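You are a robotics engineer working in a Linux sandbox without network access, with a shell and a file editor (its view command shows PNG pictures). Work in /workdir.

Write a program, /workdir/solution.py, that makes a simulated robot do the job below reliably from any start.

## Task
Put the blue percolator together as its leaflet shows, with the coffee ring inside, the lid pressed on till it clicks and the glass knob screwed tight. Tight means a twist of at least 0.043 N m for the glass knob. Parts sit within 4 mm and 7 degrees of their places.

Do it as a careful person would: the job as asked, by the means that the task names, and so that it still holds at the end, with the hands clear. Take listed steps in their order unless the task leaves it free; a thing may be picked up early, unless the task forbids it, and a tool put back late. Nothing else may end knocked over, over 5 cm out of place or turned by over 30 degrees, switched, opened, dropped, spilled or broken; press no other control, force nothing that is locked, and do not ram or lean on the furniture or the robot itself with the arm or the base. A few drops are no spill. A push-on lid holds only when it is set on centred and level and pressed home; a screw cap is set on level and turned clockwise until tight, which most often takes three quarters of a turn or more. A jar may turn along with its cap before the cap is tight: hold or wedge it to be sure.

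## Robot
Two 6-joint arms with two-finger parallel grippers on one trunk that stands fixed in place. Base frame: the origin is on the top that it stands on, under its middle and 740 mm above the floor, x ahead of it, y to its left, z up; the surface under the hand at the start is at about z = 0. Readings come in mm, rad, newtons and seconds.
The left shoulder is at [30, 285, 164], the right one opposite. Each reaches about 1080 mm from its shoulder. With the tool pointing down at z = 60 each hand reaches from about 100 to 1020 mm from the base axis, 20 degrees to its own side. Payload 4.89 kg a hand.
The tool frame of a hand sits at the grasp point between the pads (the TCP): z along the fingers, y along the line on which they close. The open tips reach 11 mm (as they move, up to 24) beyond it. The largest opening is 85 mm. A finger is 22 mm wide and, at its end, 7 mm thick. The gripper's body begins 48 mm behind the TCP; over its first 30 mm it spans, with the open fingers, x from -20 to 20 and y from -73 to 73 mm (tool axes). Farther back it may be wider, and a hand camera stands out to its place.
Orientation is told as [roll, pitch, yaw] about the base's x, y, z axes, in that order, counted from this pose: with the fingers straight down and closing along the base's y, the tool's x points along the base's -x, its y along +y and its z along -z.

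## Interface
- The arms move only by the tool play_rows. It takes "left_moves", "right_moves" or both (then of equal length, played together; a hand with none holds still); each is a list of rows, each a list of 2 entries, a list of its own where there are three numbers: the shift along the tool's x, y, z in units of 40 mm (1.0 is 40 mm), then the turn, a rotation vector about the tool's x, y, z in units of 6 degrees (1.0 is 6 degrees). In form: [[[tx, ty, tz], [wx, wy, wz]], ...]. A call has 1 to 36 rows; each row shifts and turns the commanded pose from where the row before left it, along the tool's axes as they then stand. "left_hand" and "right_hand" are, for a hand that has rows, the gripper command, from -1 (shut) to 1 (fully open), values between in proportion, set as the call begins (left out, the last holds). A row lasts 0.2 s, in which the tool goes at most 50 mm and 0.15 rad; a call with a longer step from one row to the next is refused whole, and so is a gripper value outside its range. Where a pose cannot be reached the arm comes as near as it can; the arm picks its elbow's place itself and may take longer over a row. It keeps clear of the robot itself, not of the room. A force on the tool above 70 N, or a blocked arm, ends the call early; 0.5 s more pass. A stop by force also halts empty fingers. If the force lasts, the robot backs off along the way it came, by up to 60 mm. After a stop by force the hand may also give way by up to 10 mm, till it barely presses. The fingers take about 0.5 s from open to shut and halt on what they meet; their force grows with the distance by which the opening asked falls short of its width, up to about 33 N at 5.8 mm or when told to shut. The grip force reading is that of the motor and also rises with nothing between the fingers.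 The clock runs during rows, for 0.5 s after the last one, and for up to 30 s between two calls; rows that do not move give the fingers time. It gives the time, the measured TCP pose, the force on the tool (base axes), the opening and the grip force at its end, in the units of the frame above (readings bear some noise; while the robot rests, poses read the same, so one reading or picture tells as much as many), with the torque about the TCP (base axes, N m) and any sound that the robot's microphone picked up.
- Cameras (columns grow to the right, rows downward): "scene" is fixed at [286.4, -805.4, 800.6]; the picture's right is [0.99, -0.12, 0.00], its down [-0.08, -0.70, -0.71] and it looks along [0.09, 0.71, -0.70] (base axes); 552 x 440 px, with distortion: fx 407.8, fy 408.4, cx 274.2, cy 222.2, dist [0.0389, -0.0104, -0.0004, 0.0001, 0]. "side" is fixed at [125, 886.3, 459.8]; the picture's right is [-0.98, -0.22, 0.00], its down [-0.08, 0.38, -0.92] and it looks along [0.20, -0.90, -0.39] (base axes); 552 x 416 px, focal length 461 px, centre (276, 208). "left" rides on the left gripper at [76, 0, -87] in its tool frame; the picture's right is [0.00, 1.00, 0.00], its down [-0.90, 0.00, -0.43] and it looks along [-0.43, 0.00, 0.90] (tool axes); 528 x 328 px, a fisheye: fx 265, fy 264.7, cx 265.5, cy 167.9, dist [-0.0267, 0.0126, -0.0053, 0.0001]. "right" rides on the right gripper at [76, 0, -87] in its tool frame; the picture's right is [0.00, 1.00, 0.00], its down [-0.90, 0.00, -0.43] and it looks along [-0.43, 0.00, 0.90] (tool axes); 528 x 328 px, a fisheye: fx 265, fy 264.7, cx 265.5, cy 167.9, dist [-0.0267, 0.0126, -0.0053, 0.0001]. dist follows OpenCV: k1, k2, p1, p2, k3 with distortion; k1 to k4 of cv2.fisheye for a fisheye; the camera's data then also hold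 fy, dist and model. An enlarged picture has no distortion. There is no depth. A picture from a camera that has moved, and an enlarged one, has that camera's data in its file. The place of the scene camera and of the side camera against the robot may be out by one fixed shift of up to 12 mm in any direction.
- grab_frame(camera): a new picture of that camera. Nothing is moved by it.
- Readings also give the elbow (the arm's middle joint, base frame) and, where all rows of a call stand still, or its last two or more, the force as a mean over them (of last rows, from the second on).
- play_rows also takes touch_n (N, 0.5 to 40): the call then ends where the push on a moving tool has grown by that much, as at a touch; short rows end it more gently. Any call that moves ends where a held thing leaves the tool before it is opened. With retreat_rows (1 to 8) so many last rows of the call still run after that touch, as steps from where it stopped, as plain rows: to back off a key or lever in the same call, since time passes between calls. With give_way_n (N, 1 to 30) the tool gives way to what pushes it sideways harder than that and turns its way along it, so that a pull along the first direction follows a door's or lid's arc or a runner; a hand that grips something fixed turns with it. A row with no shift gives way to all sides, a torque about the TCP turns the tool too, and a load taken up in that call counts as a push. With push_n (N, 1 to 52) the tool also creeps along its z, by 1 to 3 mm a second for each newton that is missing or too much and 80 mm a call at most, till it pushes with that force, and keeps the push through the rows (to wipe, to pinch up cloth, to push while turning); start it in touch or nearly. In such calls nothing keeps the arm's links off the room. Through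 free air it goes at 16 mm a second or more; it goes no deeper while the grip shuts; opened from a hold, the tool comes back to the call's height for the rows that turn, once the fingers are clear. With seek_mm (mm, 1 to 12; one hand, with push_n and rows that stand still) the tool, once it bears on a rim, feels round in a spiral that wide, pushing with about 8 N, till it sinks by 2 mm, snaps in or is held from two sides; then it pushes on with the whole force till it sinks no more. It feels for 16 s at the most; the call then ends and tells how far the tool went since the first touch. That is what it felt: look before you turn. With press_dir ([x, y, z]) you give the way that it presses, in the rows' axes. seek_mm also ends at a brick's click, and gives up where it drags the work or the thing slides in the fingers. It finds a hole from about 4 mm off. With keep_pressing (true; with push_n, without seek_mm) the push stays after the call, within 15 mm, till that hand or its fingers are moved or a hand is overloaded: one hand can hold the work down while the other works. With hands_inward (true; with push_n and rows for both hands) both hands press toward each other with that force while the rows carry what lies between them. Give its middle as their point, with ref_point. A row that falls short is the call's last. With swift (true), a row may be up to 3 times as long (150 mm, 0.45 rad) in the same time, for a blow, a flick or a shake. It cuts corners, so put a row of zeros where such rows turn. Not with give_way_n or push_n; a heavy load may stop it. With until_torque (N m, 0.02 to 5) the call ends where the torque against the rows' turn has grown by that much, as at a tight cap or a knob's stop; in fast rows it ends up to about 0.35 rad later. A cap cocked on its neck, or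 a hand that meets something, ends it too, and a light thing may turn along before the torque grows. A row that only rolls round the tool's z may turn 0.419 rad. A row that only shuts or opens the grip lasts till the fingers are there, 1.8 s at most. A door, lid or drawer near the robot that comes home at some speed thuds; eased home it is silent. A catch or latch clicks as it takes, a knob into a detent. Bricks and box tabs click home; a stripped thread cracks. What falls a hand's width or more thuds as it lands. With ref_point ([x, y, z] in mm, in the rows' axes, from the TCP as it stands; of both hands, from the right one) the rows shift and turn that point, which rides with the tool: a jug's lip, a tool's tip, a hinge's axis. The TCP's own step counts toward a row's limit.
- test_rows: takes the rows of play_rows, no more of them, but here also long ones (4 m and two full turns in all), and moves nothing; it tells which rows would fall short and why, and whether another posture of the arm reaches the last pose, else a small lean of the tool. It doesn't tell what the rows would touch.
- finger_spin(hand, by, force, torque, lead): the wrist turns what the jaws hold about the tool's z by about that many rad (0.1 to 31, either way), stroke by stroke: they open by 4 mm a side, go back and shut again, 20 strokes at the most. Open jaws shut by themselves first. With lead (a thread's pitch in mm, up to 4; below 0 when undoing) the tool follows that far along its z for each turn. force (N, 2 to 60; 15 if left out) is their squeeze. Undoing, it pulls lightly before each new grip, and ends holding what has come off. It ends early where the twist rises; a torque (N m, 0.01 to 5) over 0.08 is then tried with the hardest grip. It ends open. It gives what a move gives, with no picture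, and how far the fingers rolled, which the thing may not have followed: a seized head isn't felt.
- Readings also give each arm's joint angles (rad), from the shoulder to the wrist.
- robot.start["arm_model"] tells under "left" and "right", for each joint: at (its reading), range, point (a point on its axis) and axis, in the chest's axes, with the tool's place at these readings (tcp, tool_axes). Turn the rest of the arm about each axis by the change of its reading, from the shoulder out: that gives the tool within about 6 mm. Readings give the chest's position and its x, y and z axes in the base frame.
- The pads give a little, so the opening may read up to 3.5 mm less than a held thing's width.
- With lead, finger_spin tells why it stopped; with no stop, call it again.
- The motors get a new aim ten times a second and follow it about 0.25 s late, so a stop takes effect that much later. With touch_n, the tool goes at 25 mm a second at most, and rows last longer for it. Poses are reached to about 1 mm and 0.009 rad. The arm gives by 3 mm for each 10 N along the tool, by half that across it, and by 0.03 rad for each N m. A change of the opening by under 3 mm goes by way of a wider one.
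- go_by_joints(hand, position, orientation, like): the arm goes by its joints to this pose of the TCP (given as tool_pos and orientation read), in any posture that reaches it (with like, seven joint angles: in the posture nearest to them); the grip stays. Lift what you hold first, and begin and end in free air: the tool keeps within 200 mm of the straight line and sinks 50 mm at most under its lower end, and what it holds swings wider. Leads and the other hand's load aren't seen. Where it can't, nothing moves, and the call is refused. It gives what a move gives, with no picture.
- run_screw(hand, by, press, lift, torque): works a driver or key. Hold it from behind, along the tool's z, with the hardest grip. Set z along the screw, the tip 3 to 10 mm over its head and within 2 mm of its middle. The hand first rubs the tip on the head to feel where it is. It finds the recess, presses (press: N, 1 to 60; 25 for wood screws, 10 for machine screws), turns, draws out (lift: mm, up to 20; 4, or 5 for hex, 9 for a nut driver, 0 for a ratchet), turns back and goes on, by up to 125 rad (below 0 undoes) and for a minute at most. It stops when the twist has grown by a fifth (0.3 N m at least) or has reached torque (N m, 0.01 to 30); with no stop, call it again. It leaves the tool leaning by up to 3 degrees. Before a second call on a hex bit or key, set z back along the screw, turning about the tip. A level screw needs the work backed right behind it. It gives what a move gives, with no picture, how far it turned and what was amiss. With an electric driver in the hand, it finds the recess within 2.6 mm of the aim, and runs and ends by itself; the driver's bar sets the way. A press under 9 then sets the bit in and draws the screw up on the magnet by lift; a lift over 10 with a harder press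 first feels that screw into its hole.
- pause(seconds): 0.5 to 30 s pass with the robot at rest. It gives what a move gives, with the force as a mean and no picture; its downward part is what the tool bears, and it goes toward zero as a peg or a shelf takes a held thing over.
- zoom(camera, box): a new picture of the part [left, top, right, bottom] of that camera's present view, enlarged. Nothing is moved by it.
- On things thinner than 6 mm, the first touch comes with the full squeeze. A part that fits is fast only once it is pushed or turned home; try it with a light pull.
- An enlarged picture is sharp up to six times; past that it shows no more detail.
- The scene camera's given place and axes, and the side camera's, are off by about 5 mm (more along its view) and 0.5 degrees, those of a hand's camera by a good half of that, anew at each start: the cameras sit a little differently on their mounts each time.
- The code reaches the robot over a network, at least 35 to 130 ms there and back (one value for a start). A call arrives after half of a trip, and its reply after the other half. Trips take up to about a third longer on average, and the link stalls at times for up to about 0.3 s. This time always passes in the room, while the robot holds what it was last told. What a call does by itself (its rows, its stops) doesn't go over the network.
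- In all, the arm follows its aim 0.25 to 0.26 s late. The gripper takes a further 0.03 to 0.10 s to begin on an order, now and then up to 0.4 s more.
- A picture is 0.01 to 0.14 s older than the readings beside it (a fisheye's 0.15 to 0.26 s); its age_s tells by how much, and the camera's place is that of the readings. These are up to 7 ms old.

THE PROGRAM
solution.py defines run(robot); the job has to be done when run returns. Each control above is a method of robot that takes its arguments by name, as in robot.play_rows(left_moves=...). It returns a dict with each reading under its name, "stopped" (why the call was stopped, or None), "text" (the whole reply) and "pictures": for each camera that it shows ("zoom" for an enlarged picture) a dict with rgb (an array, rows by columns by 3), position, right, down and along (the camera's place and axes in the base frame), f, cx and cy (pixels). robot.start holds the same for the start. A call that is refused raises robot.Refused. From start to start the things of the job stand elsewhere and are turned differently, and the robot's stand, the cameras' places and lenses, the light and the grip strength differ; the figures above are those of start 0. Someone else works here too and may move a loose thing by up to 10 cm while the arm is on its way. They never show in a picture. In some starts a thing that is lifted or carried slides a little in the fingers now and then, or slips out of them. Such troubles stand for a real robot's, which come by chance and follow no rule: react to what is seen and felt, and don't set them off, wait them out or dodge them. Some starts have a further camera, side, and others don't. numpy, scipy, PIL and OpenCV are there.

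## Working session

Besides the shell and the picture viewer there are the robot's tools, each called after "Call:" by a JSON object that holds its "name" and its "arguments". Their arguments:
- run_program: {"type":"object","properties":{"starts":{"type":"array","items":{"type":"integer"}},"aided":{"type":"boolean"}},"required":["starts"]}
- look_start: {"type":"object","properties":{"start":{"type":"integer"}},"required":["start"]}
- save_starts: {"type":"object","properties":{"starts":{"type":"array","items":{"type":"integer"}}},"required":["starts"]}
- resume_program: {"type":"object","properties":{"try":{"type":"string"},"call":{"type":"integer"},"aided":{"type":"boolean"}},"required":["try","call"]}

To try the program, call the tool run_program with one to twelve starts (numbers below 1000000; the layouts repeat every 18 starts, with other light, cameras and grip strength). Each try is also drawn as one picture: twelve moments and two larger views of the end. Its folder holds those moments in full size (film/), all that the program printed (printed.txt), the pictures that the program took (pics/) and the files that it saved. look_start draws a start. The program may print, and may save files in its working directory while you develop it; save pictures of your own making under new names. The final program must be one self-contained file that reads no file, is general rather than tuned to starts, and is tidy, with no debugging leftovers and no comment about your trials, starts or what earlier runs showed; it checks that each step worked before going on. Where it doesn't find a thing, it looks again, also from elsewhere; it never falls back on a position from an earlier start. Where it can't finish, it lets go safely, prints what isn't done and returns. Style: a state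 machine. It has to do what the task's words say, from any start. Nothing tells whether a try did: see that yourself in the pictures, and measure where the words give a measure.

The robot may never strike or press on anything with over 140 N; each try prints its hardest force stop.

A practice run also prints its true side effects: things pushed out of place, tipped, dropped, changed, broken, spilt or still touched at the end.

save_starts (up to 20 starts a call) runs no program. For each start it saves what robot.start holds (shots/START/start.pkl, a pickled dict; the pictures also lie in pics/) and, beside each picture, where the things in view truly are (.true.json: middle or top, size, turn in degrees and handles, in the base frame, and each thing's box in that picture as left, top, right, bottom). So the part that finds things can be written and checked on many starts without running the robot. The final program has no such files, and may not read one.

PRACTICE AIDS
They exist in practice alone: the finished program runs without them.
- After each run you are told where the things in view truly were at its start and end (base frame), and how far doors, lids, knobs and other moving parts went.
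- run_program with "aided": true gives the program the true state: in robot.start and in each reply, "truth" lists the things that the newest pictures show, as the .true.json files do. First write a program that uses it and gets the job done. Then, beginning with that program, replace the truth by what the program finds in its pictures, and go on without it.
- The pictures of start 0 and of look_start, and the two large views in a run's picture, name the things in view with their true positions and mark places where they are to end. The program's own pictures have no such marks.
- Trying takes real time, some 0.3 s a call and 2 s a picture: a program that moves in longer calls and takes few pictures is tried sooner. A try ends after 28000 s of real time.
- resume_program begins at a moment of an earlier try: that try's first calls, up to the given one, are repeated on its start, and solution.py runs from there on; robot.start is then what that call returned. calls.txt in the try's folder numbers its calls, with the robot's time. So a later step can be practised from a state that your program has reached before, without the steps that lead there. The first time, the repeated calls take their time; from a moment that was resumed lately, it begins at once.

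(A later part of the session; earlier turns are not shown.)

View /workdir/runs/047_start75/film.png

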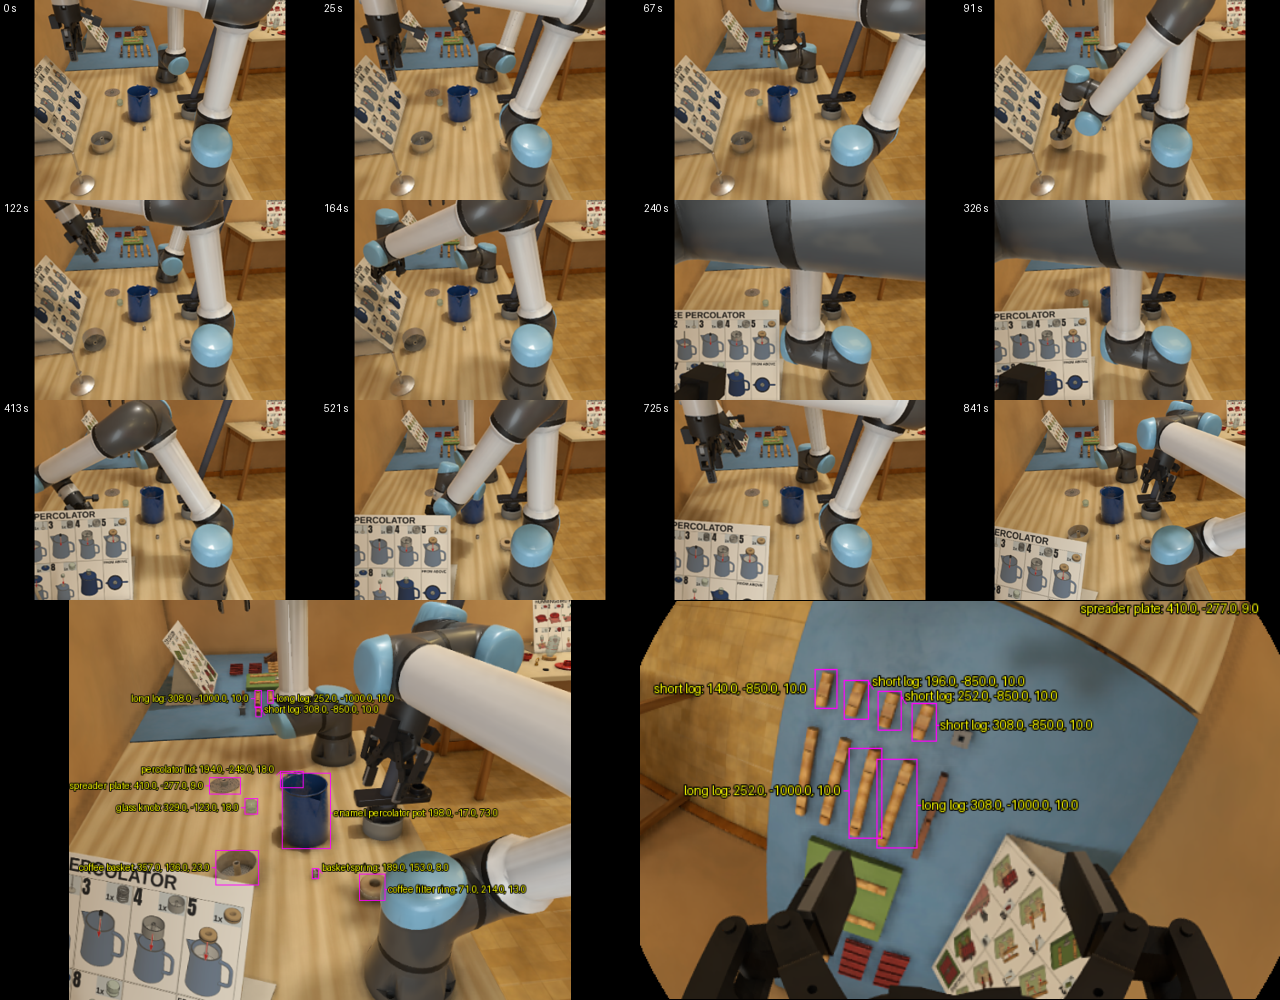

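```bash
cd /workdir; ls; ls src dev tmp | head -150; wc -l src/*.py
```

```text
dev
pics
runs
shots
solution.py
src
start0
tmp
dev:
arm.py
base.py
build.sh
collect.py
e1.py
e_blk.py
e_drop.py
e_lid.py
e_lid2.py
e_paths.py
e_paths2.py
e_seek.py
e_self.py
e_short.py
e_tip.py
e_wheel.py
e_wheel2.py
e_x.py
exp_base.py
h1.py
hooks.py
lg.sh
lib.py
mont.py
ok.py
opt.py
opt2.py
snap.py
sub.py
t1.py
t10.py
t11.py
t12.py
t13.py
t14.py
t15.py
t16.py
t17.py
t2.py
t3.py
t30.py
t31.py
t32.py
t33.py
t34.py
t35.py
t36.py
t37.py
t38.py
t39.py
t4.py
t40.py
t41.py
t42.py
t43.py
t44.py
t45.py
t46.py
t5.py
t50.py
t51.py
t52.py
t53.py
t54.py
t55.py
t56.py
t6.py
t7.py
t8.py
t9.py
util.py

src:
00_head.py
10_geom.py
15_parts.py
20_view.py
25_sight.py
30_arm.py
40_cell.py
60_job.py

tmp:
20_view_old.py
a0.txt
a1.txt
ed.py
final_031.py
final_044.py
final_pre_tidy.py
k.txt
lay.png
layouts.txt
m.png
m12.png
m2.png
m7.png
o1.txt
o2.txt
offs_0178.pkl
scene0.png
scene1.png
solution_dev018.py
spots.pkl
src_018
src_030
src_032
src_043
src_pre_tidy
v.png
v2.png
   18 src/00_head.py
  115 src/10_geom.py
  151 src/15_parts.py
  114 src/20_view.py
  150 src/25_sight.py
  194 src/30_arm.py
  142 src/40_cell.py
  655 src/60_job.py
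 1539 total
```

```bash
cd /workdir; cat src/00*.py src/1*.py
```

```text
"""Puts the blue percolator together as its leaflet shows.

The hand cameras find the parts by their round edges. A state machine then takes each part in
turn, measures it in the fingers and the pot below it, lowers it by touch and checks its seat.
Lengths are in mm, angles in rad, poses 4 x 4 matrices in the base frame.
"""
import heapq
import re
from dataclasses import dataclass
from functools import cached_property, lru_cache
from itertools import chain, islice, product, takewhile

import cv2
import numpy as np
from scipy.optimize import least_squares
from scipy.spatial import cKDTree
from scipy.spatial.transform import Rotation

# ---------------------------------------------------------------- geometry

UP = np.array([0.0, 0.0, 1.0])
FINGERS_DOWN = np.diag([-1.0, 1.0, -1.0])


def frame(position, axes=np.eye(3)):
    """A pose as a 4 x 4 matrix."""
    pose = np.eye(4)
    pose[:3, :3], pose[:3, 3] = axes, position
    return pose


def turn(vector):
    return Rotation.from_rotvec(vector).as_matrix()


def turn_vector(axes):
    return Rotation.from_matrix(axes).as_rotvec()


def shifted(pose, shift):
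    return frame(pose[:3, 3] + shift, pose[:3, :3])


def carried(pose, points):
    return np.asarray(points, float) @ pose[:3, :3].T + pose[:3, 3]


def unit(vectors):
    return vectors / (np.linalg.norm(vectors, axis=-1, keepdims=True) + 1e-9)


def limited(vector, length):
    return unit(vector) * min(length, np.linalg.norm(vector))


def wrap(angle):
    return (angle + np.pi) % (2 * np.pi) - np.pi


def hand_axes(yaw, lean=0.0):
    """Fingers down, turned by yaw, then leant about the line on which they close."""
    return turn(UP * yaw) @ FINGERS_DOWN @ turn([0.0, lean, 0.0])


def yaw_of(pose):
    return np.arctan2(-pose[0, 1], pose[1, 1])


def tilt_of(pose):
    return np.arccos(np.clip(pose[2, 2], -1, 1))


def tumbled(pose):
    return tilt_of(pose) > 1


def slant(tool, place):
    """How far a hand is from pointing down the axis of a part."""
    return np.arccos(np.clip(-tool[:3, 2] @ place[:3, 2], -1, 1))


def between(a, b, share):
    swing = turn_vector(a[:3, :3].T @ b[:3, :3])
    return frame(a[:3, 3] + share * (b[:3, 3] - a[:3, 3]), a[:3, :3] @ turn(share * swing))


def gap_to_rod(points, a, b):
    """Distance of points from the segment a-b."""
    along = b - a
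    share = np.clip((points - a) @ along / (along @ along + 1e-9), 0, 1)
    return np.linalg.norm(points - a - share[..., None] * along, axis=-1)


def fingertip(opening):
    """How far the fingertips reach beyond the TCP."""
    return np.sqrt(57.0 ** 2 - (opening / 2 - 6.2) ** 2) - 33.0


def hand_blocks(opening):
    """The gripper as convex blocks of eight corners each, in the tool frame."""
    def block(half_x, outline, x=0.0):
        return [(x + side * half_x, y, z) for side in (-1, 1) for y, z in outline]

    def box(half_x, y0, y1, z0, z1, x=0.0):
        return block(half_x, [(y0, z0), (y1, z0), (y1, z1), (y0, z1)], x)

    pad, tip = opening / 2, fingertip(opening)
    knuckle = np.interp(opening, [0, 85], [64, 73]), np.interp(opening, [0, 85], [-62, -90])
    finger = np.array([
        box(11, pad, pad + 7, tip - 38, tip),
        box(11, pad + 6, pad + 14, tip - 42, tip - 6),
        block(13.5, [(pad, tip - 39), (pad + 14, tip - 38), (pad + 32, tip - 46), (pad + 28, tip - 58)]),
        block(8, [(pad + 20, tip - 50), (pad + 32, tip - 48), knuckle, (knuckle[0] - 12, knuckle[1] - 8)]),
        block(19, [(pad, tip - 46), (pad + 14, tip - 48), (20, -80), (5, -80)])])
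    body = np.array([
        block(13, [(-20, -48), (20, -48), (43, -80), (-43, -80)]),
        box(13, -62, 62, -102, -78),
        box(32, -38, 38, -150, -102),
        box(12, -14, 14, -125, -82, x=-43),
        box(18, -8, 8, -128, -100, x=50),
        box(17, -14, 14, -115, -80, x=80)])
    return np.concatenate([finger, finger * [1, -1, 1], body])


def beads(rods):
    """Rods (end, end, radius) as a chain of balls (x, y, z, radius)."""
    return np.concatenate([np.linspace([*a, radius], [*b, radius], int(np.linalg.norm(np.subtract(b, a)) / (0.6 * radius)) + 2)
                           for a, b, radius in rods])


def circle(radius, count=24):
    angle = np.linspace(0, 2 * np.pi, count, endpoint=False)
    return radius * np.stack([np.cos(angle), np.sin(angle), 0 * angle], -1)
# ------------------------------------------------------------------- parts

class Body:
    """A round thing. Its outline (radius, height) runs outward along the bottom and back along the top."""

    def __init__(self, outline, ribs=()):
        self.outline, self.ribs = np.array(outline, float), ribs  # ribs: heights of rings that show from the side
        self.steps = np.roll(self.outline, -1, 0) - self.outline
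        self.normals = unit(self.steps[:, ::-1] * [1, -1])
        self.radius, self.height = self.outline.max(0)

    def hides(self, points, eye):
        """Which of the points lie behind the body, all in its own frame."""
        rays = unit(eye - points)[:, None]
        starts = points[:, None] + 0.4 * rays
        (radius, z), (wider, higher) = self.outline.T, self.steps.T
        climb = np.where(abs(rays[..., 2]) < 1e-4, 1e-4, rays[..., 2])
        way, more = (z - starts[..., 2]) / climb, higher / climb
        spot, drift = starts[..., :2] + way[..., None] * rays[..., :2], more[..., None] * rays[..., :2]
        a = (drift ** 2).sum(-1) - wider ** 2 + 1e-9
        b = (spot * drift).sum(-1) - radius * wider
        square = b ** 2 - a * ((spot ** 2).sum(-1) - radius ** 2)
        shares = (-b + np.multiply.outer([-1, 1], np.sqrt(np.maximum(square, 0)))) / a
        return ((square > 0) & (shares >= 0) & (shares <= 1) & (way + shares * more > 0)).any((0, 2))

    def edges(self, eye):
        """Points and directions of the creases and the silhouette, as seen from eye in the body's frame."""
        reach, side = np.hypot(*eye[:2]) + 1e-6, np.arctan2(eye[1], eye[0])
        points, ways = [], []

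        def add(radius, angle, z, way):
            points.append(np.stack(np.broadcast_arrays(radius * np.cos(angle), radius * np.sin(angle), z), -1))
            ways.append(np.stack(np.broadcast_arrays(*way, angle)[:3], -1))

        for (radius, z), step, before, after in zip(self.outline, self.steps, np.roll(self.normals, 1, 0), self.normals):
            angle = np.linspace(0, 2 * np.pi, int(14 * np.sqrt(radius)), endpoint=False)
            facing = [across * (reach * np.cos(angle - side) - radius) + up * (eye[2] - z) > 0 for across, up in (before, after)]
            angle = angle[facing[0] | facing[1] if before @ after < 0.78 else facing[0] != facing[1]]
            add(radius, angle, z, (-np.sin(angle), np.cos(angle), 0.0))
            length = np.linalg.norm(step)
            if length > 3 and after[0] > 0.05:
                grazing = (radius - after[1] * (eye[2] - z) / after[0]) / reach
                share = np.linspace(0, 1, int(2.5 * np.sqrt(length)) + 2)[1:-1]
                for angle in side + np.arccos(np.clip(grazing, -1, 1)) * np.array([-1, 1] if abs(grazing) < 1 else []):
                    add(radius + share * step[0], np.full(len(share), angle), z + share * step[1],
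                        (step[0] * np.cos(angle), step[0] * np.sin(angle), step[1]))
        for z in self.ribs if abs(eye[2]) < 0.5 * reach else ():
            angle = side + np.linspace(-1.5, 1.5, 18)
            add(self.radius, angle, z, (-np.sin(angle), np.cos(angle), 0.0))
        points, ways = np.concatenate(points), unit(np.concatenate(ways))
        shown = ~self.hides(points, eye)
        return points[shown], ways[shown]

    @cached_property
    def skin(self):
        """Points all over the body."""
        spacing = 5.0
        rings = [corner + share * step for corner, step in zip(self.outline, self.steps)
                 for share in np.arange(0, 1, spacing / (np.linalg.norm(step) + 1e-6))]
        return np.array([(radius * np.cos(angle), radius * np.sin(angle), z) for radius, z in rings
                         for angle in np.linspace(0, 2 * np.pi, int(2 * np.pi * radius / spacing) + 3, endpoint=False)])


@dataclass(eq=False)
class Part:
    name: str
    body: Body
    marks: list           # circles (radius, height) that show from above, the outermost first
    tint: tuple           # its redness and yellowness against the table
    seat: float = 0.0     # height of its foot in the finished percolator
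    guide: "Part" = None  # what it is centred on
    width: float = 0.0    # the opening that holds it
    tips: float = 0.0     # height of the fingertips over its foot as they hold it
    slack: float = 24.0   # how much wider the fingers open to take it
    lean: float = 30.0    # degrees that the hand may lean
    drop: float = 0.0     # how far it slides down alone, where the hand can't follow
    aside: float = 0.0    # how far aside, at least, it is held for the camera to see it and the percolator apart
    tumbles: tuple = ()   # the tilts, in degrees, at which it may lie after a fall
    wheel: bool = False   # whether it then stands on its edge, and is taken by its ends

    def middle(self, place):
        return carried(place, UP * self.body.height / 2)

    def resting(self, spot, way=0.0, tilt=0.0):
        """Its pose when it rests on this spot, tipped by tilt toward the direction way."""
        axes = turn(UP * way) @ turn([0, tilt, 0])
        return frame(spot - axes[:, 2] * [1, 1, 0] * self.body.height / 2 - UP * (self.body.skin @ axes[2]).min(), axes)

    def on_edge(self, place):
        return self.wheel and tumbled(place)

    def span(self, place):
        """The opening that holds the part where it is."""
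        return self.body.height if self.on_edge(place) else self.width

    def grasp(self, place, yaw, lean):
        """The tool's pose for holding the part where it is."""
        axes, pinch = hand_axes(yaw, lean), carried(place, UP * (self.tips + 8))
        pinch[2] = max(pinch[2] - 8, 2.5) + 8 * np.cos(lean) + 11 * abs(np.sin(lean))
        if self.on_edge(place):
            pinch = self.middle(place) - (self.body.radius - 14) * axes[:, 2]
        return frame(pinch - (fingertip(self.span(place)) - 8) * axes[:, 2], axes)

    def pinched(self, pose):
        """The part's pose in the tool frame once the pads have centred it and squared it up."""
        pinch, axis = carried(pose, UP * self.tips) * [1, 0, 1], unit(pose[:3, 2] * [1, 0, 1])
        return frame(pinch - self.tips * axis, turn([0, np.arctan2(axis[0], axis[2]), 0]))


POT = Part(
    "pot",
    Body([(0, 0), (61, 0), (52.2, 141), (51.7, 142.4), (52.7, 144), (50.7, 143.4), (50.5, 142), (59, 4), (0, 4)]),
    marks=[(52.6, 145)], tint=(-1.0, -1.15))
STEM = Part(
    "pump stem",
    Body([(0, 0), (40, 0), (40, 2.5), (22, 14), (4, 14), (4, 64.5), (9, 64.5), (9, 65), (4, 65), (4, 158), (2.5, 159), (0, 159)]),
    marks=[(40, 2), (9, 65)], tint=(-0.15, -0.28), seat=4, guide=POT, width=8, tips=104, tumbles=(103,))
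SPRING = Part(
    "spring",
    Body([(6, 0), (7.2, 0), (7.2, 15.5), (7, 15.5)], ribs=(3.1, 6.2, 9.3, 12.4)),
    marks=[(7.5, 8)], tint=(-0.07, -0.17), seat=69, guide=STEM, width=15, tips=2.5, lean=40, drop=25, tumbles=(90,))
BASKET = Part(
    "basket",
    Body([(5.5, 0), (44, 0), (44, 45), (42.3, 45), (42.3, 3.5), (7.5, 3.5), (7.5, 44.3), (5.5, 44.3)]),
    marks=[(43.5, 45), (7, 45)], tint=(-0.22, -0.36), seat=85, guide=STEM, width=14.5, tips=25, slack=20, lean=20,
    tumbles=(90,), wheel=True)
RING = Part(
    "coffee ring",
    Body([(14, 0), (25, 0), (29.5, 4), (30.8, 14), (30.5, 18), (29, 23), (25, 26), (14, 26),
          (10, 23.5), (8.5, 21), (8.5, 8), (11, 2)]),
    marks=[(31, 14), (11, 22)], tint=(0.07, 0.03), seat=88, guide=BASKET, width=61, tips=6, drop=38,
    tumbles=(90,), wheel=True)
SPREADER = Part(
    "spreader plate",
    Body([(5.7, 0), (45, 0), (45, 2.7), (11, 2.7), (11, 18), (5.7, 18)]),
    marks=[(45, 2), (11, 18)], tint=(-0.28, -0.43), seat=130, guide=BASKET, width=21, tips=5, lean=40, aside=15)
LID = Part(
    "lid",
    Body([(49.5, 0), (49.5, 10), (53.5, 10), (53.5, 11), (40, 17), (17.5, 25), (17.5, 35.5), (11.5, 35.5),
          (11.5, 22), (48, 8), (48, 0)]),
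    marks=[(53.5, 10.5), (17.5, 36), (11.5, 36)], tint=(-0.74, -0.9), seat=137, guide=POT, width=34.5, tips=26, aside=15)
KNOB = Part(
    "glass knob",
    Body([(0, 0), (10.8, 0), (10.8, 6.7), (16.3, 6.7), (16.3, 12.7), (17, 25), (16.3, 29), (11, 34), (0, 35)]),
    marks=[(16.7, 22)], tint=(-0.32, -0.18), seat=172, guide=LID, width=33.5, tips=13, lean=50, tumbles=(88, 130, 180))

LEAFLET_ORDER = [POT, STEM, SPRING, BASKET, RING, SPREADER, LID, KNOB]

# The pot's handle lies along its x axis, its spout opposite. Rods are (end, end, radius).
HANDLE_AND_SPOUT = [((58, 0, 121), (101, 0, 121), 8), ((101, 0, 121), (101, 0, 37), 8), ((101, 0, 37), (62, 0, 37), 8),
                    ((-76, 0, 142), (-52, 14, 142), 4), ((-76, 0, 142), (-52, -14, 142), 4), ((-76, 0, 142), (-55, 0, 100), 5)]
```

```bash
cd /workdir; cat src/20*.py src/25*.py
```

```text
# ---------------------------------------------------------------- pictures

def camera_pose(picture):
    axes = np.array([picture["right"], picture["down"], picture["along"]], float).T
    return frame(picture["position"], Rotation.from_matrix(axes).as_matrix())


def smooth(image, blur):
    return cv2.GaussianBlur(image, (0, 0), blur)


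def edge_field(tones, blur):
    """For each pixel, how clear an edge it lies on (0 to 1) times the doubled direction across it."""
    tones = smooth(tones, blur)
    x, y = cv2.Scharr(tones, cv2.CV_32F, 1, 0) * blur / 32, cv2.Scharr(tones, cv2.CV_32F, 0, 1) * blur / 32
    power = (x * x + y * y).sum(-1)
    scale = 0.5 * power + smooth(power, 2 * blur) + 1e-3
    return np.dstack([(x * x - y * y).sum(-1) / scale, 2 * (x * y).sum(-1) / scale]).astype(np.float32)


def sample(image, pixels):
    pixels = np.asarray(pixels, np.float32)
    flat = pixels.reshape(-1, pixels.shape[-2], 2)
    return cv2.remap(image, flat, None, cv2.INTER_LINEAR).reshape(*pixels.shape[:-1], *image.shape[2:])


class View:
    """A picture of a hand's camera, with the camera's place and what the hand itself covers."""

    def __init__(self, picture, correction=np.eye(4), tool=None, opening=85.0):
        self.lens, self.tool, self.opening = picture, tool, opening
        self.given = camera_pose(picture)
        self.pose = self.given @ correction
        self.size = np.array(picture["rgb"].shape[1::-1])
        self.fields = {}

    def project(self, points):
        x, y, z = np.moveaxis((np.asarray(points, float) - self.pose[:3, 3]) @ self.pose[:3, :3], -1, 0)
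        lens = self.lens
        if lens.get("model") == "fisheye":
            side = np.hypot(x, y) + 1e-9
            angle = np.minimum(np.arctan2(side, z), 1.4)
            scale = angle * np.polyval([*lens["dist"][::-1], 1.0], angle ** 2) / side
        else:
            scale = 1 / np.maximum(z, 1.0)
        return np.stack([lens["cx"] + lens["f"] * x * scale, lens["cy"] + lens.get("fy", lens["f"]) * y * scale], -1)

    @cached_property
    def tones(self):
        """Brightness, redness and yellowness, on a scale where shade changes the first alone."""
        red, green, blue = np.log(self.lens["rgb"].astype(np.float32) + 12).transpose(2, 0, 1)
        return np.dstack([(red + green + blue) / 3, 2 * (red - green), 1.5 * (green - blue)])

    @cached_property
    def contrast(self):
        """How strong an edge each pixel lies on, from 0 to 1."""
        tones = smooth(self.tones, 0.8)
        power = sum((cv2.Scharr(tones, cv2.CV_32F, *order) / 32) ** 2 for order in ((1, 0), (0, 1))).sum(-1)
        return power / (power + 0.03 ** 2)

    @cached_property
    def clear(self):
        """1 where the picture shows something else than the hand."""
        mask = np.ones(self.size[::-1], np.float32)
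        mask[:2] = mask[-2:] = mask[:, :2] = mask[:, -2:] = 0
        for block in carried(self.tool, hand_blocks(self.opening)[:11]):
            cv2.fillConvexPoly(mask, cv2.convexHull(np.clip(self.project(block), -9999, 9999).astype(np.int32)), 0)
        margin = 2 * int(self.lens["f"] / 130) + 1
        return cv2.erode(mask, np.ones((margin, margin), np.uint8))

    def field(self, blur):
        blur = 1.5 ** np.clip(np.round(np.log(blur) / np.log(1.5)), 0, 6)
        if blur not in self.fields:
            self.fields[blur] = edge_field(self.tones, blur) * self.clear[..., None]
        return self.fields[blur]

    def eye(self, pose):
        return carried(np.linalg.inv(pose), self.pose[:3, 3])

    def edges(self, body, pose, others=()):
        """The body's edge points that this picture would show, with their doubled directions in it."""
        points, ways = body.edges(self.eye(pose))
        placed = carried(pose, points)
        pixels = self.project(placed)
        shown = sample(self.clear, pixels) > 0.5
        for other, where in others:
            shown &= ~other.hides(carried(np.linalg.inv(where), placed), self.eye(where))
        x, y = unit(self.project(carried(pose, points + 0.1 * ways)) - pixels).T
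        return points[shown], np.stack([y * y - x * x, -2 * x * y], -1)[shown]

    def fit(self, body, pose, freedom, others=(), rivals=8, doubt=0.05):
        """Move the body within freedom (rows of a shift and a turn, in its own frame) till its edges lie on the picture's.

        The search goes from coarse to fine, keeps some rivals at each stage and doubts far moves.
        Returns the best pose and how well its edges agree, from 0 to about 1."""
        freedom = np.array(freedom, float)
        side = 4 if len(freedom) < 3 else 3 if len(freedom) < 4 else 2
        lattice = np.stack(np.meshgrid(*[np.arange(-side, side + 1)] * len(freedom)), -1).reshape(-1, len(freedom))
        pixels_per_mm = self.lens["f"] / np.linalg.norm(self.eye(pose) - UP * body.height / 2)
        best, nodes, step = pose, lattice, 1 / side
        while True:
            points, across = self.edges(body, best, others)
            if len(points) < 20:
                return best, 0.0
            stride = step * np.linalg.norm(freedom[0, :3]) * pixels_per_mm
            moves = step * nodes @ freedom
            axes, places = pose[:3, :3] @ turn(moves[:, 3:]), carried(pose, moves[:, :3])
            pixels = self.project(points @ axes.transpose(0, 2, 1) + places[:, None])
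            scores = (sample(self.field(max(0.6 * stride, 0.22 * pixels_per_mm)), pixels) * across).sum((1, 2)) / len(points)
            order = np.argsort(doubt * ((step * nodes) ** 2).sum(1) - scores)
            best = frame(places[order[0]], axes[order[0]])
            if stride <= 0.4:
                return best, scores[order[0]]
            nodes, step = np.unique(np.concatenate(2 * nodes[order[:rivals], None] + lattice), axis=0), step / 2
# ------------------------------------------------------------ finding parts

MAP_PITCH = 2.0
TABLE_MIDDLE, TABLE_REACH = np.array([250.0, 0.0]), np.array([400.0, 700.0])


def table_grid(middle, reach, pitch=MAP_PITCH):
    xs, ys = (at + np.arange(-half, half, pitch) for at, half in zip(middle, reach))
    return np.stack(np.meshgrid(xs, ys), -1).astype(np.float32)


def at_height(grid, z):
    return np.dstack([grid, np.full(grid.shape[:2], z)])


def table_tones(view):
    pixels = view.project(at_height(table_grid(TABLE_MIDDLE, (260, 480), 12), 0))
    shown = sample(view.clear, pixels) > 0.5
    return np.median(sample(view.tones, pixels)[shown] if shown.sum() > 50 else view.tones[view.clear > 0], axis=0)


def band(inner, outer):
    """Kernels over a ring on the map: its mean, and the two that weigh edges which run along it."""
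    reach = int(outer / MAP_PITCH) + 2
    x, y = np.meshgrid(*[np.arange(-reach, reach + 1, dtype=np.float32) * MAP_PITCH] * 2)
    radius = np.hypot(x, y) + 1e-6
    weight = np.clip(np.minimum(radius - inner, outer - radius) / MAP_PITCH + 0.5, 0, 1)
    weight /= weight.sum()
    return weight, weight * (x * x - y * y) / radius ** 2, weight * 2 * x * y / radius ** 2


def strip(angle, offset):
    """The kernel of the mean over a narrow strip on the map, this far beside the line through its middle."""
    x, y = np.meshgrid(*[np.arange(-70, 71, MAP_PITCH)] * 2)
    inside = (abs(x * np.cos(angle) + y * np.sin(angle)) < 65) & (abs(y * np.cos(angle) - x * np.sin(angle) - offset) < 5)
    return inside / np.float32(inside.sum())


def bareness(tint, field):
    """How much each spot looks like the bare table: of its colour, and without edges."""
    return np.exp(-0.5 * (smooth(tint, 1.0) ** 2).sum(-1) / 0.17 ** 2) * np.clip(1 - np.linalg.norm(field, axis=-1), 0, 1)


def rod_likeness(view, grid):
    """For each spot of the grid, how much the view looks like the stem's rod lying there on the bare table."""
    pixels = view.project(at_height(grid, 20))
    tones, clear = sample(view.tones, pixels), sample(view.clear, pixels)
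    field = edge_field(tones - smooth(tones, 2.5), 0.8) * clear[..., None]
    bare, best = bareness((tones - table_tones(view))[..., 1:], field) * clear, np.float32(0)
    for angle in np.radians(np.arange(0, 180, 7.5)):
        along = cv2.filter2D(field @ np.float32([-np.cos(2 * angle), -np.sin(2 * angle)]), -1, strip(angle, 0))
        best = np.maximum(best, along * np.minimum(*(cv2.filter2D(bare, -1, strip(angle, offset)) for offset in (18, -18))))
    return best.astype(np.float32)


def likeness(view, part, grid):
    """For each spot of the grid, how much the view looks like the part standing there on the bare table."""
    coarse = cv2.resize(grid, None, fx=0.25, fy=0.25, interpolation=cv2.INTER_AREA)
    roundness = 0.0
    for radius, z in part.marks[::-1]:
        pixels = cv2.resize(view.project(at_height(coarse, z)).astype(np.float32), grid.shape[1::-1])
        tones, clear = sample(view.tones, pixels), sample(view.clear, pixels)
        field = edge_field(tones, 0.8) * clear[..., None]
        kernels = band(radius - 1.2, radius + 1.2)[1:]
        roundness += sum(cv2.filter2D(field[..., k], -1, kernels[k]) for k in (0, 1)) / len(part.marks)
    tint = (tones - table_tones(view))[..., 1:]
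    off_colour = np.linalg.norm(cv2.filter2D(tint, -1, band(-9, 0.85 * radius)[0]) - part.tint, axis=-1)
    coloured = np.exp(-0.5 * (off_colour / (0.08 + 0.25 * np.hypot(*part.tint))) ** 2)
    alone = cv2.filter2D(bareness(tint, field) * clear, -1, band(radius + 6, radius + 20)[0])
    return (np.maximum(roundness, 0) * (0.3 + 0.7 * coloured) * (0.15 + 0.85 * alone)).astype(np.float32)


def peaks(scores, grid, spacing, least):
    """The highest spots of a map as (score, pose), best first."""
    spots = []
    while len(spots) < 12 and scores.max() > least:
        spot = grid[np.unravel_index(scores.argmax(), scores.shape)]
        spots.append((scores.max(), frame([*spot, 0.0])))
        scores[np.linalg.norm(grid - spot, axis=-1) < spacing] = 0
    return spots


def likely_spots(views, part, middle=TABLE_MIDDLE, reach=TABLE_REACH, fallen=False, least=0.08):
    """The likeliest places of the part as (score, pose), best first, by the two views that agree best."""
    grid = table_grid(middle, reach)
    maps = [np.maximum(likeness(view, part, grid), rod_likeness(view, grid) if fallen and part is STEM else 0) for view in views]
    maps = [smooth(cv2.dilate(scores, np.ones((5, 5), np.uint8)), 1.0) for scores in maps]
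    return peaks(np.sort(maps, 0)[-2:].mean(0), grid, part.body.radius + 10, least)


def changed_spots(views, earlier, part):
    """The places, as (score, pose), where the views show a new thing of the part's size against earlier views from there."""
    grid, radius, maps = table_grid(TABLE_MIDDLE, TABLE_REACH), part.body.radius, []
    for view, old in product(views, earlier):
        if np.linalg.norm((view.given - old.given)[:3, 3]) < 15:
            new_edges = np.maximum(view.contrast - cv2.dilate(old.contrast, np.ones((7, 7), np.uint8)), 0) * view.clear
            maps.append(cv2.filter2D(sample(new_edges, view.project(at_height(grid, radius))), -1, band(-9, radius + 6)[0]))
    return peaks(np.sort(maps, 0)[-3:].mean(0), grid, 2 * radius, 0.04) if maps else []


def lead(spots):
    """How far the likeliest of the spots is ahead of the next."""
    first, second, *_ = [score for score, _ in spots] + [0.0, 0.0]
    return first - second


def with_handle(views, place):
    """The pot's pose, turned so that its handle and spout lie where the views show a narrow blue stripe."""
    stripe = np.array([(x, 0, 121) for x in range(64, 102, 4)] + [(-x, 0, 140) for x in range(58, 72, 4)])
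    poses = [frame(place[:3, 3], turn(UP * yaw)) for yaw in np.radians(np.arange(0, 360, 3))]
    votes = np.zeros(len(poses))
    for view in views:
        blue = smooth((view.tones[..., 2] < table_tones(view)[2] - 0.45) * view.clear, 1.0)
        on, left, right = (sample(blue, view.project([carried(pose, stripe + [0, y, 0]) for pose in poses]))
                           for y in (0, 17, -17))
        votes += (on - np.maximum(left, right)).clip(0).mean(1)
    return poses[votes.argmax()]


def rim_rays(view, middle, radius):
    """Rays, in the camera's frame, to where a blue rim meets the table behind it."""
    radii = radius + np.arange(-4, 4, 0.1)
    outward = circle(1.0, 120)
    pixels = view.project(middle + outward[:, None] * radii[:, None])
    red, _, blue = view.lens["rgb"].astype(np.float32).transpose(2, 0, 1)
    warmth = sample(smooth(red - blue, 1.0), pixels)
    slope = warmth[:, 4:] - warmth[:, :-4]
    near_peak = abs(np.arange(slope.shape[1]) - slope.argmax(1)[:, None]) < 8
    weight = (np.maximum(slope - 0.5 * slope.max(1, keepdims=True), 0) + 1e-9) * near_peak
    points = middle + outward * (weight @ radii[2:-2] / weight.sum(1))[:, None]
    sharp = (slope.max(1) > 0.4 * np.median(slope.max(1))) & (sample(view.clear, pixels).min(1) > 0.5)
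    return carried(np.linalg.inv(view.pose), points[sharp])


def camera_correction(views, middles, radius, height):
    """How the camera really sits on its mount, from views of one rim at a known height; also the rim's mean misfit."""
    rays = [rim_rays(view, middle, radius) for view, middle in zip(views, middles)]
    x, y, _ = np.mean(middles, 0)

    def misfit(guess):
        gaps = [guess[:3] / 30, guess[3:6] * 5, [guess[8] - radius]]
        for view, bundle in zip(views, rays):
            camera = view.given @ frame(guess[:3], turn(guess[3:6]))
            ways = bundle @ camera[:3, :3].T
            hits = camera[:2, 3] + ways[:, :2] * (height - camera[2, 3]) / ways[:, 2:]
            gaps.append(np.linalg.norm(hits - guess[6:8], axis=1) - guess[8])
        return np.concatenate(gaps)

    best = least_squares(misfit, [0] * 6 + [x, y, radius], loss="soft_l1", f_scale=0.15, x_scale=[1] * 3 + [0.005] * 3 + [1] * 3)
    return frame(best.x[:3], turn(best.x[3:6])), np.median(abs(best.fun))
```

```bash
cd /workdir; cat src/30*.py src/40*.py
```

```text
# -------------------------------------------------------------------- arms

ROW_MM, ROW_RAD, MOST_ROWS = 40.0, np.radians(6), 36


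class Arm:
    """One arm: its readings, its kinematics, its moves and its camera."""

    def __init__(self, link, side):
        self.link, self.side = link, side
        self.sign = 1.0 if side == "left" else -1.0
        model = link.reading["arm_model"][side]
        point, across = np.array(model["point"]), np.array(model["axis"][1])
        self.base = point[0] * [1, 1, 0] + link.reading["chest position"]

        def in_plane(vector):
            return np.linalg.norm(np.cross(vector, across))

        self.upper, self.fore = in_plane(point[3] - point[1]), in_plane(point[4] - point[3])
        self.offset = abs((point[5] - point[0]) @ across)
        self.wrist_link = abs((point[6] - point[5]) @ model["axis"][5])
        self.hand_length = abs((point[5] - model["tcp"]) @ model["axis"][6])
        self.aim = self.pose
        self.lens = link.reading["pictures"][side]
        self.mount = np.linalg.inv(self.pose) @ camera_pose(self.lens)
        self.correction, self.calibrated = np.eye(4), False

    def read(self, name):
        return self.link.reading[f"{self.side}_{name}"]

    @property
    def pose(self):
        return frame(self.read("tool_pos"), Rotation.from_euler("xyz", self.read("orientation")).as_matrix() @ FINGERS_DOWN)

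    @property
    def opening(self):
        return float(self.read("gripper_width"))

    # Kinematics, for the posture with the elbow up.

    def wrist(self, pose):
        return pose[:3, 3] - self.hand_length * pose[:3, 2]

    def heading(self, pose):
        """The direction of the plane in which the arm folds."""
        x, y, _ = self.wrist(pose) - self.base
        return np.arctan2(y, x) + self.sign * np.arcsin(min(1.0, self.offset / np.hypot(x, y)))

    def roll(self, pose):
        """About the angle of the last joint."""
        return wrap(yaw_of(pose) - self.heading(pose))

    def yaw_over(self, point, roll):
        """The yaw of the upright hand over this point, at this angle of the last joint."""
        return self.heading(frame(point, FINGERS_DOWN)) + roll

    def links(self, pose):
        """The arm as rods (end, end, radius) from the foot to the hand, or None if it can't take this pose."""
        wrist, heading = self.wrist(pose), self.heading(pose)
        if np.hypot(*(wrist - self.base)[:2]) < self.offset + 35:
            return None
        ahead = np.array([np.cos(heading), np.sin(heading), 0.0])
        inward = self.sign * np.cross(ahead, UP)
        bend = self.sign * np.cross(inward, pose[:3, 2])
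        if np.linalg.norm(bend) < 0.4:
            return None
        bend = unit(bend)
        corner = wrist - self.wrist_link * bend
        out, height = (corner - self.base) @ ahead, corner[2] - self.base[2]
        span = np.hypot(out, height)
        if not 150 < span < self.upper + self.fore - 25:
            return None
        rise = np.arctan2(height, out) + np.arccos((span ** 2 + self.upper ** 2 - self.fore ** 2) / (2 * span * self.upper))
        elbow = self.base + self.upper * (np.cos(rise) * ahead + np.sin(rise) * UP)
        side = self.offset * inward
        return [(self.base * [1, 1, 0], self.base + 10 * UP, 66.0),
                (self.base, self.base + 1.18 * side, 61.0),
                (self.base + side, elbow + side, 50.0),
                (elbow + 1.1 * side, elbow, 62.0),
                (elbow, corner - side, 42.0),
                (corner - 1.25 * side, corner, 48.0),
                (corner, wrist + 15 * bend, 42.0),
                (wrist - 15 * pose[:3, 2], wrist + 90 * pose[:3, 2], 42.0)]

    # Paths are lists of poses, one for each row.

    @staticmethod
    def line(start, goal, step=30.0):
        swing = np.linalg.norm(turn_vector(start[:3, :3].T @ goal[:3, :3]))
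        count = int(max(1, np.ceil(np.linalg.norm(goal[:3, 3] - start[:3, 3]) / step), np.ceil(swing / 0.13)))
        return [between(start, goal, (k + 1) / count) for k in range(count)]

    def sweep(self, start, goal):
        """A path that swings the wrist round the arm's foot and keeps the last joint within its range."""
        def polar(pose):
            x, y, z = self.wrist(pose) - self.base
            return np.array([np.hypot(x, y), np.arctan2(y, x), z, self.heading(pose) + self.roll(pose)])

        ends = polar(start), polar(goal)
        leans = [frame(np.zeros(3), turn(-UP * end[3]) @ pose[:3, :3]) for end, pose in zip(ends, (start, goal))]

        def at(share):
            radius, angle, z, yaw = ends[0] + share * (ends[1] - ends[0])
            axes = turn(UP * yaw) @ between(*leans, share)[:3, :3]
            wrist = self.base + [radius * np.cos(angle), radius * np.sin(angle), z]
            return frame(wrist + self.hand_length * axes[:, 2], axes)

        probes = [at(share) for share in np.linspace(0, 1, 9)]
        pace = max(max(np.linalg.norm(b[:3, 3] - a[:3, 3]) / 40, np.linalg.norm(turn_vector(a[:3, :3].T @ b[:3, :3])) / 0.14)
                   for a, b in zip(probes, probes[1:]))
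        count = int(np.ceil(8 * pace)) + 1
        return [at((k + 1) / count) for k in range(count)]

    def rows(self, path):
        rows, last = [], self.aim
        for pose in path:
            step = np.linalg.inv(last) @ pose
            rows.append([(step[:3, 3] / ROW_MM).tolist(), (turn_vector(step[:3, :3]) / ROW_RAD).tolist()])
            last = pose
        return rows

    def reaches(self, path, then=()):
        """Whether the robot says that it can follow this path, and go on through the poses in then."""
        path = path[::-1][::int(np.ceil(len(path) / 10))][::-1] + list(then)
        return "fall short" not in self.link.call("test_rows", **{f"{self.side}_moves": self.rows(path)})["text"]

    # Moves return why they were stopped, or None.

    def follow(self, path, opening=None, rest=0, **options):
        path = list(path) + [path[-1] if path else self.aim] * rest
        if opening is not None:
            options[f"{self.side}_hand"] = float(np.clip(opening / 42.5 - 1, -1, 1))
        for first in range(0, len(path), MOST_ROWS):
            piece = path[first:first + MOST_ROWS]
            reply = self.link.call("play_rows", **{f"{self.side}_moves": self.rows(piece)}, **options)
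            self.aim, miss = piece[-1], self.pose[:3, 3] - piece[-1][:3, 3]
            if "push_n" in options:
                self.aim, miss = shifted(self.aim, UP * miss[2]), miss[:2]
            if reply["stopped"] or np.linalg.norm(miss) > (14 if "touch_n" in options else 5):
                self.aim = self.pose
            if reply["stopped"] or np.linalg.norm(miss) > 14:
                return reply["stopped"] or "the arm fell short"
        return None

    def move(self, goal, step=30.0, **options):
        return self.follow(self.line(self.aim, goal, step), **options)

    def grip(self, opening):
        return self.follow([], opening, rest=4)

    def settle(self, goal, point=np.zeros(3), **options):
        """Go to a pose, and trim it until the readings agree at this point of the tool frame."""
        stopped, wanted = self.move(goal, 12.0, **options), goal @ frame(point)
        for _ in range(6):
            error = wanted[:3, 3] - carried(self.pose, point)
            swing = turn_vector(goal[:3, :3] @ self.pose[:3, :3].T)
            if stopped or (np.hypot(*error[:2]) < 0.6 and abs(error[2]) < 1.2 and np.linalg.norm(swing) < 0.007):
                return stopped
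            swing *= np.linalg.norm(swing) > 0.004
            self.aim = frame(wanted[:3, 3] - 0.7 * error, turn(-0.7 * swing) @ goal[:3, :3]) @ frame(-point)
            stopped = self.move(goal, **options)
        return stopped or ("the arm fell short" if np.linalg.norm(goal[:3, 3] - self.pose[:3, 3]) > 2.5 else None)

    # Pictures.

    def picture(self):
        picture = self.link.call("grab_frame", camera=self.side)["pictures"][self.side]
        return View(picture, self.correction, self.pose, self.opening)

    def close_up(self, points):
        """An enlarged picture of the part of the view that holds these points, or None if they are out of sight."""
        view = View(self.lens)
        view.pose = self.pose @ self.mount
        pixels = view.project(points)
        low, high = np.maximum(pixels.min(0) - 6, 0), np.minimum(pixels.max(0) + 6, view.size)
        if min(high - low) < 12:
            return None
        reply = self.link.call("zoom", camera=self.side, box=[int(v) for v in (*low, *high)])
        return View(reply["pictures"]["zoom"], self.correction, self.pose, self.opening)


class Link:
    """The robot, with its newest readings."""

    def __init__(self, robot):
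        self.robot, self.reading = robot, dict(robot.start)
        self.clicked = False  # whether the lid was heard to click, and not to pop up since

    def call(self, name, **arguments):
        reply = getattr(self.robot, name)(**arguments)
        self.reading.update({key: value for key, value in reply.items() if key != "pictures"})
        for sound in re.findall("snap|click|pop", str(reply.get("heard"))):
            self.clicked = sound != "pop"
        return reply
# ---------------------------------------------------------- room to move in

TRUNK = [((0, 0, 0), (0, 0, 900), 22), ((-90, 0, 65), (50, 0, 65), 38), ((0, 0, 0), (0, 0, 20), 58)]
LEAFLET = [((95 + 0.73 * z, -500, z), (95 + 0.73 * z, 500, z), 60) for z in (30, 90, 150, 210)]
OPEN_SPOT = np.array([350.0, 0.0, 0.0])
SAFE_HEIGHT = 195.0  # over everything on the table
OWN_MARGIN = 14.0    # the robot keeps this much further from its own limbs
MOST_ROLL = 2.75


@lru_cache
def hand_tree(opening):
    """Points all through the hand, for asking how far something is from it."""
    points = []
    for corners in hand_blocks(opening):
        a, b, c, d = corners[:4]
        lengths = np.linalg.norm([b - a, c - d, d - a, c - b, corners[4] - a], axis=1)
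        counts = (np.array([max(lengths[:2]), max(lengths[2:4]), lengths[4]]) / 4).astype(int) + 2
        face = np.linspace(np.linspace(a, b, counts[0]), np.linspace(d, c, counts[0]), counts[1])
        points.append(np.linspace(face, face + corners[4] - a, counts[2]).reshape(-1, 3))
    return cKDTree(np.concatenate(points), leafsize=32)


def room(arm, pose, opening, obstacles, load=None):
    """The least gap, up to 30 mm, between the arm at this pose and the table or the obstacles (balls x, y, z, radius).

    load is the held part's body and its pose in the tool frame."""
    links = arm.links(pose)
    if links is None or abs(arm.roll(pose)) > MOST_ROLL + 0.15:
        return -np.inf
    high = obstacles[obstacles[:, 2] + obstacles[:, 3] > 70]
    gaps = [30.0] + [(gap_to_rod(high[:, :3], a, b) - high[:, 3] - radius).min() for a, b, radius in links[1:]]
    gaps += [carried(pose, hand_blocks(opening)[10:])[..., 2].min(), links[-2][0][2] - links[-2][2]]
    balls = np.concatenate([obstacles, beads(links[:3]) + [0, 0, 0, OWN_MARGIN], beads(links[3:5])])
    points, radii = carried(np.linalg.inv(pose), balls[:, :3]), balls[:, 3]
    tree, big = hand_tree(round(opening / 3) * 3), radii > 20
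    near = np.linalg.norm(points - np.clip(points, tree.mins, tree.maxes), axis=1) - radii < 30
    for group, bound in ((near & big, 130), (near & ~big, 38)):
        gaps.append(np.min(tree.query(points[group], distance_upper_bound=bound)[0] - radii[group], initial=30))
    if load:
        body, held = load
        axis = carried(held, [UP * 0, UP * body.height])
        gaps.append((gap_to_rod(points[big], *axis) - radii[big]).min() - body.radius + 12)
    return min(gaps)


class Cell:
    """What stands where, and the ways that the arms have among it."""

    def __init__(self, arms):
        self.arms, self.places = arms, {}
        self.far_edge = 0.0  # the farthest that a part has stood; beyond it the leaflet leans back

    def other(self, arm):
        return self.arms[arm is self.arms[0]]

    def obstacles(self, arm, without=(), other_pose=None):
        """The trunk, the other arm, the parts and the leaflet, as balls."""
        other = self.other(arm)
        pose = other.aim if other_pose is None else other_pose
        limbs = [(a, b, radius + OWN_MARGIN) for a, b, radius in other.links(pose) or []]
        balls = [beads(TRUNK + limbs + [(*carried(pose, [-UP * 100, -UP * 60]), 100)])]
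        for part, place in self.places.items():
            self.far_edge = max(self.far_edge, place[0, 3] + part.body.radius)
            if part not in without:
                balls.append(np.pad(carried(place, part.body.skin), ((0, 0), (0, 1))))
        if POT in self.places:
            extras = beads(HANDLE_AND_SPOUT)
            balls.append(np.c_[carried(self.places[POT], extras[:, :3]), extras[:, 3]])
            balls.append(beads(LEAFLET) + [self.far_edge, 0, 0, 0])
        return np.concatenate(balls)

    def is_free(self, part, place):
        """Whether the part could rest here, clear of the robot's feet and of the other parts."""
        taken = [(arm.base, 75) for arm in self.arms] + [(UP, 50)]
        taken += [(where[:3, 3], other.body.radius) for other, where in self.places.items() if other is not part]
        ends = carried(place, [UP * 0, UP * part.body.height])[:, :2]
        return all(gap_to_rod(middle[:2], *ends) > radius + part.body.radius - 6 for middle, radius in taken)

    def route(self, arm, goal, opening, load=None):
        """A clear path to the goal: straight up, across above everything, straight down. None if there is none."""
        def raised(pose, more=0.0):
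            lowest = pose[2, 3] - 28 if load is None else carried(pose @ load[1], load[0].skin)[:, 2].min()
            return shifted(pose, UP * (max(0.0, SAFE_HEIGHT - lowest) + more))

        def at_ease(pose):
            away = (arm.wrist(pose) - arm.base) * [1, 1, 0]
            return shifted(pose, limited(420 * unit(away) - away, 150))

        def in_the_open(pose):
            return shifted(pose, limited((OPEN_SPOT - arm.wrist(pose)) * [1, 1, 0], 150))

        obstacles = self.obstacles(arm)
        for more, detour in product((0, 70), (None, at_ease, in_the_open)):
            start, end = raised(arm.aim, more), raised(goal, more)
            stops = [start, detour(start), detour(end), end] if detour else [start, end]
            across = [pose for a, b in zip(stops, stops[1:]) for pose in arm.sweep(a, b)]
            least = min(8.0, room(arm, start, opening, obstacles, load) - 1)
            if all(room(arm, pose, opening, obstacles, load) > least for pose in across):
                return arm.line(arm.aim, start) + across + arm.line(end, goal)
        return None

    def parking(self, arm):
        """A pose out of the other arm's way: as far round to its own side as its shoulder has room."""
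        obstacles, best = self.obstacles(arm, other_pose=frame([400, -arm.sign * 700, 400], FINGERS_DOWN)), None
        for heading in np.arange(0, 1.3, 0.15):
            axes = turn(UP * arm.sign * heading)
            pose = frame(arm.base * [1, 1, 0] + axes @ [480, -arm.sign * arm.offset, 400], axes @ FINGERS_DOWN)
            if best is not None and room(arm, pose, 85, obstacles) < 15:
                break
            best = pose
        return best

    def grasps(self, part, place, usual_arm):
        """Yields the ways to take the part from this place, as (arm, tool pose), the best first."""
        opening, options = part.span(place) + part.slack, []
        obstacles = {arm: self.obstacles(arm, [part], self.parking(self.other(arm))) for arm in self.arms}
        leans = [lean for lean in (0, 10, 20, 30, 40, 50, -10, -20) if lean <= part.lean]
        if tumbled(place):
            leans = [0, 20] if part.wheel else [50, -40, 25, -20, 0]
        across = place[:3, 1 if part.on_edge(place) else 2]  # square to the line on which the fingers close
        for arm, lean, yaw in product(self.arms, np.radians(leans), np.radians(np.arange(0, 360, 15))):
            pose = part.grasp(place, yaw_of(place) + yaw, lean)
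            stretch = np.hypot(*(arm.wrist(pose) - arm.base)[:2])
            cost = (120 * slant(pose, place) + 8 * (lean < 0) + 3 * abs(arm.roll(pose)) + 5 * (arm is not usual_arm)
                    + 6 * (not arm.calibrated) + max(0, stretch - 600) / 10 + max(0, 230 - stretch) / 3)
            if abs(pose[:3, 1] @ across) < 0.15 and abs(arm.roll(pose)) < MOST_ROLL and arm.links(pose):
                heapq.heappush(options, (cost, len(options), False, arm, pose))
        while options:
            cost, number, checked, arm, pose = heapq.heappop(options)
            if checked:
                yield arm, pose
                continue
            gap = np.inf
            for rise in (0, 50, 100, 150, 210):
                gap = gap if gap < 7 else min(gap, room(arm, shifted(pose, UP * rise), opening, obstacles[arm]))
            if gap >= 7:
                heapq.heappush(options, (cost + 1.5 * max(0, 22 - gap), number, True, arm, pose))

    def can_stand_up(self, part, place):
        """Whether a hand can take the lying part from so near its top that it can stand it on its foot."""
        return any(slant(pose, place) < tilt_of(place) - 0.6 for _, pose in self.grasps(part, place, None))
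```

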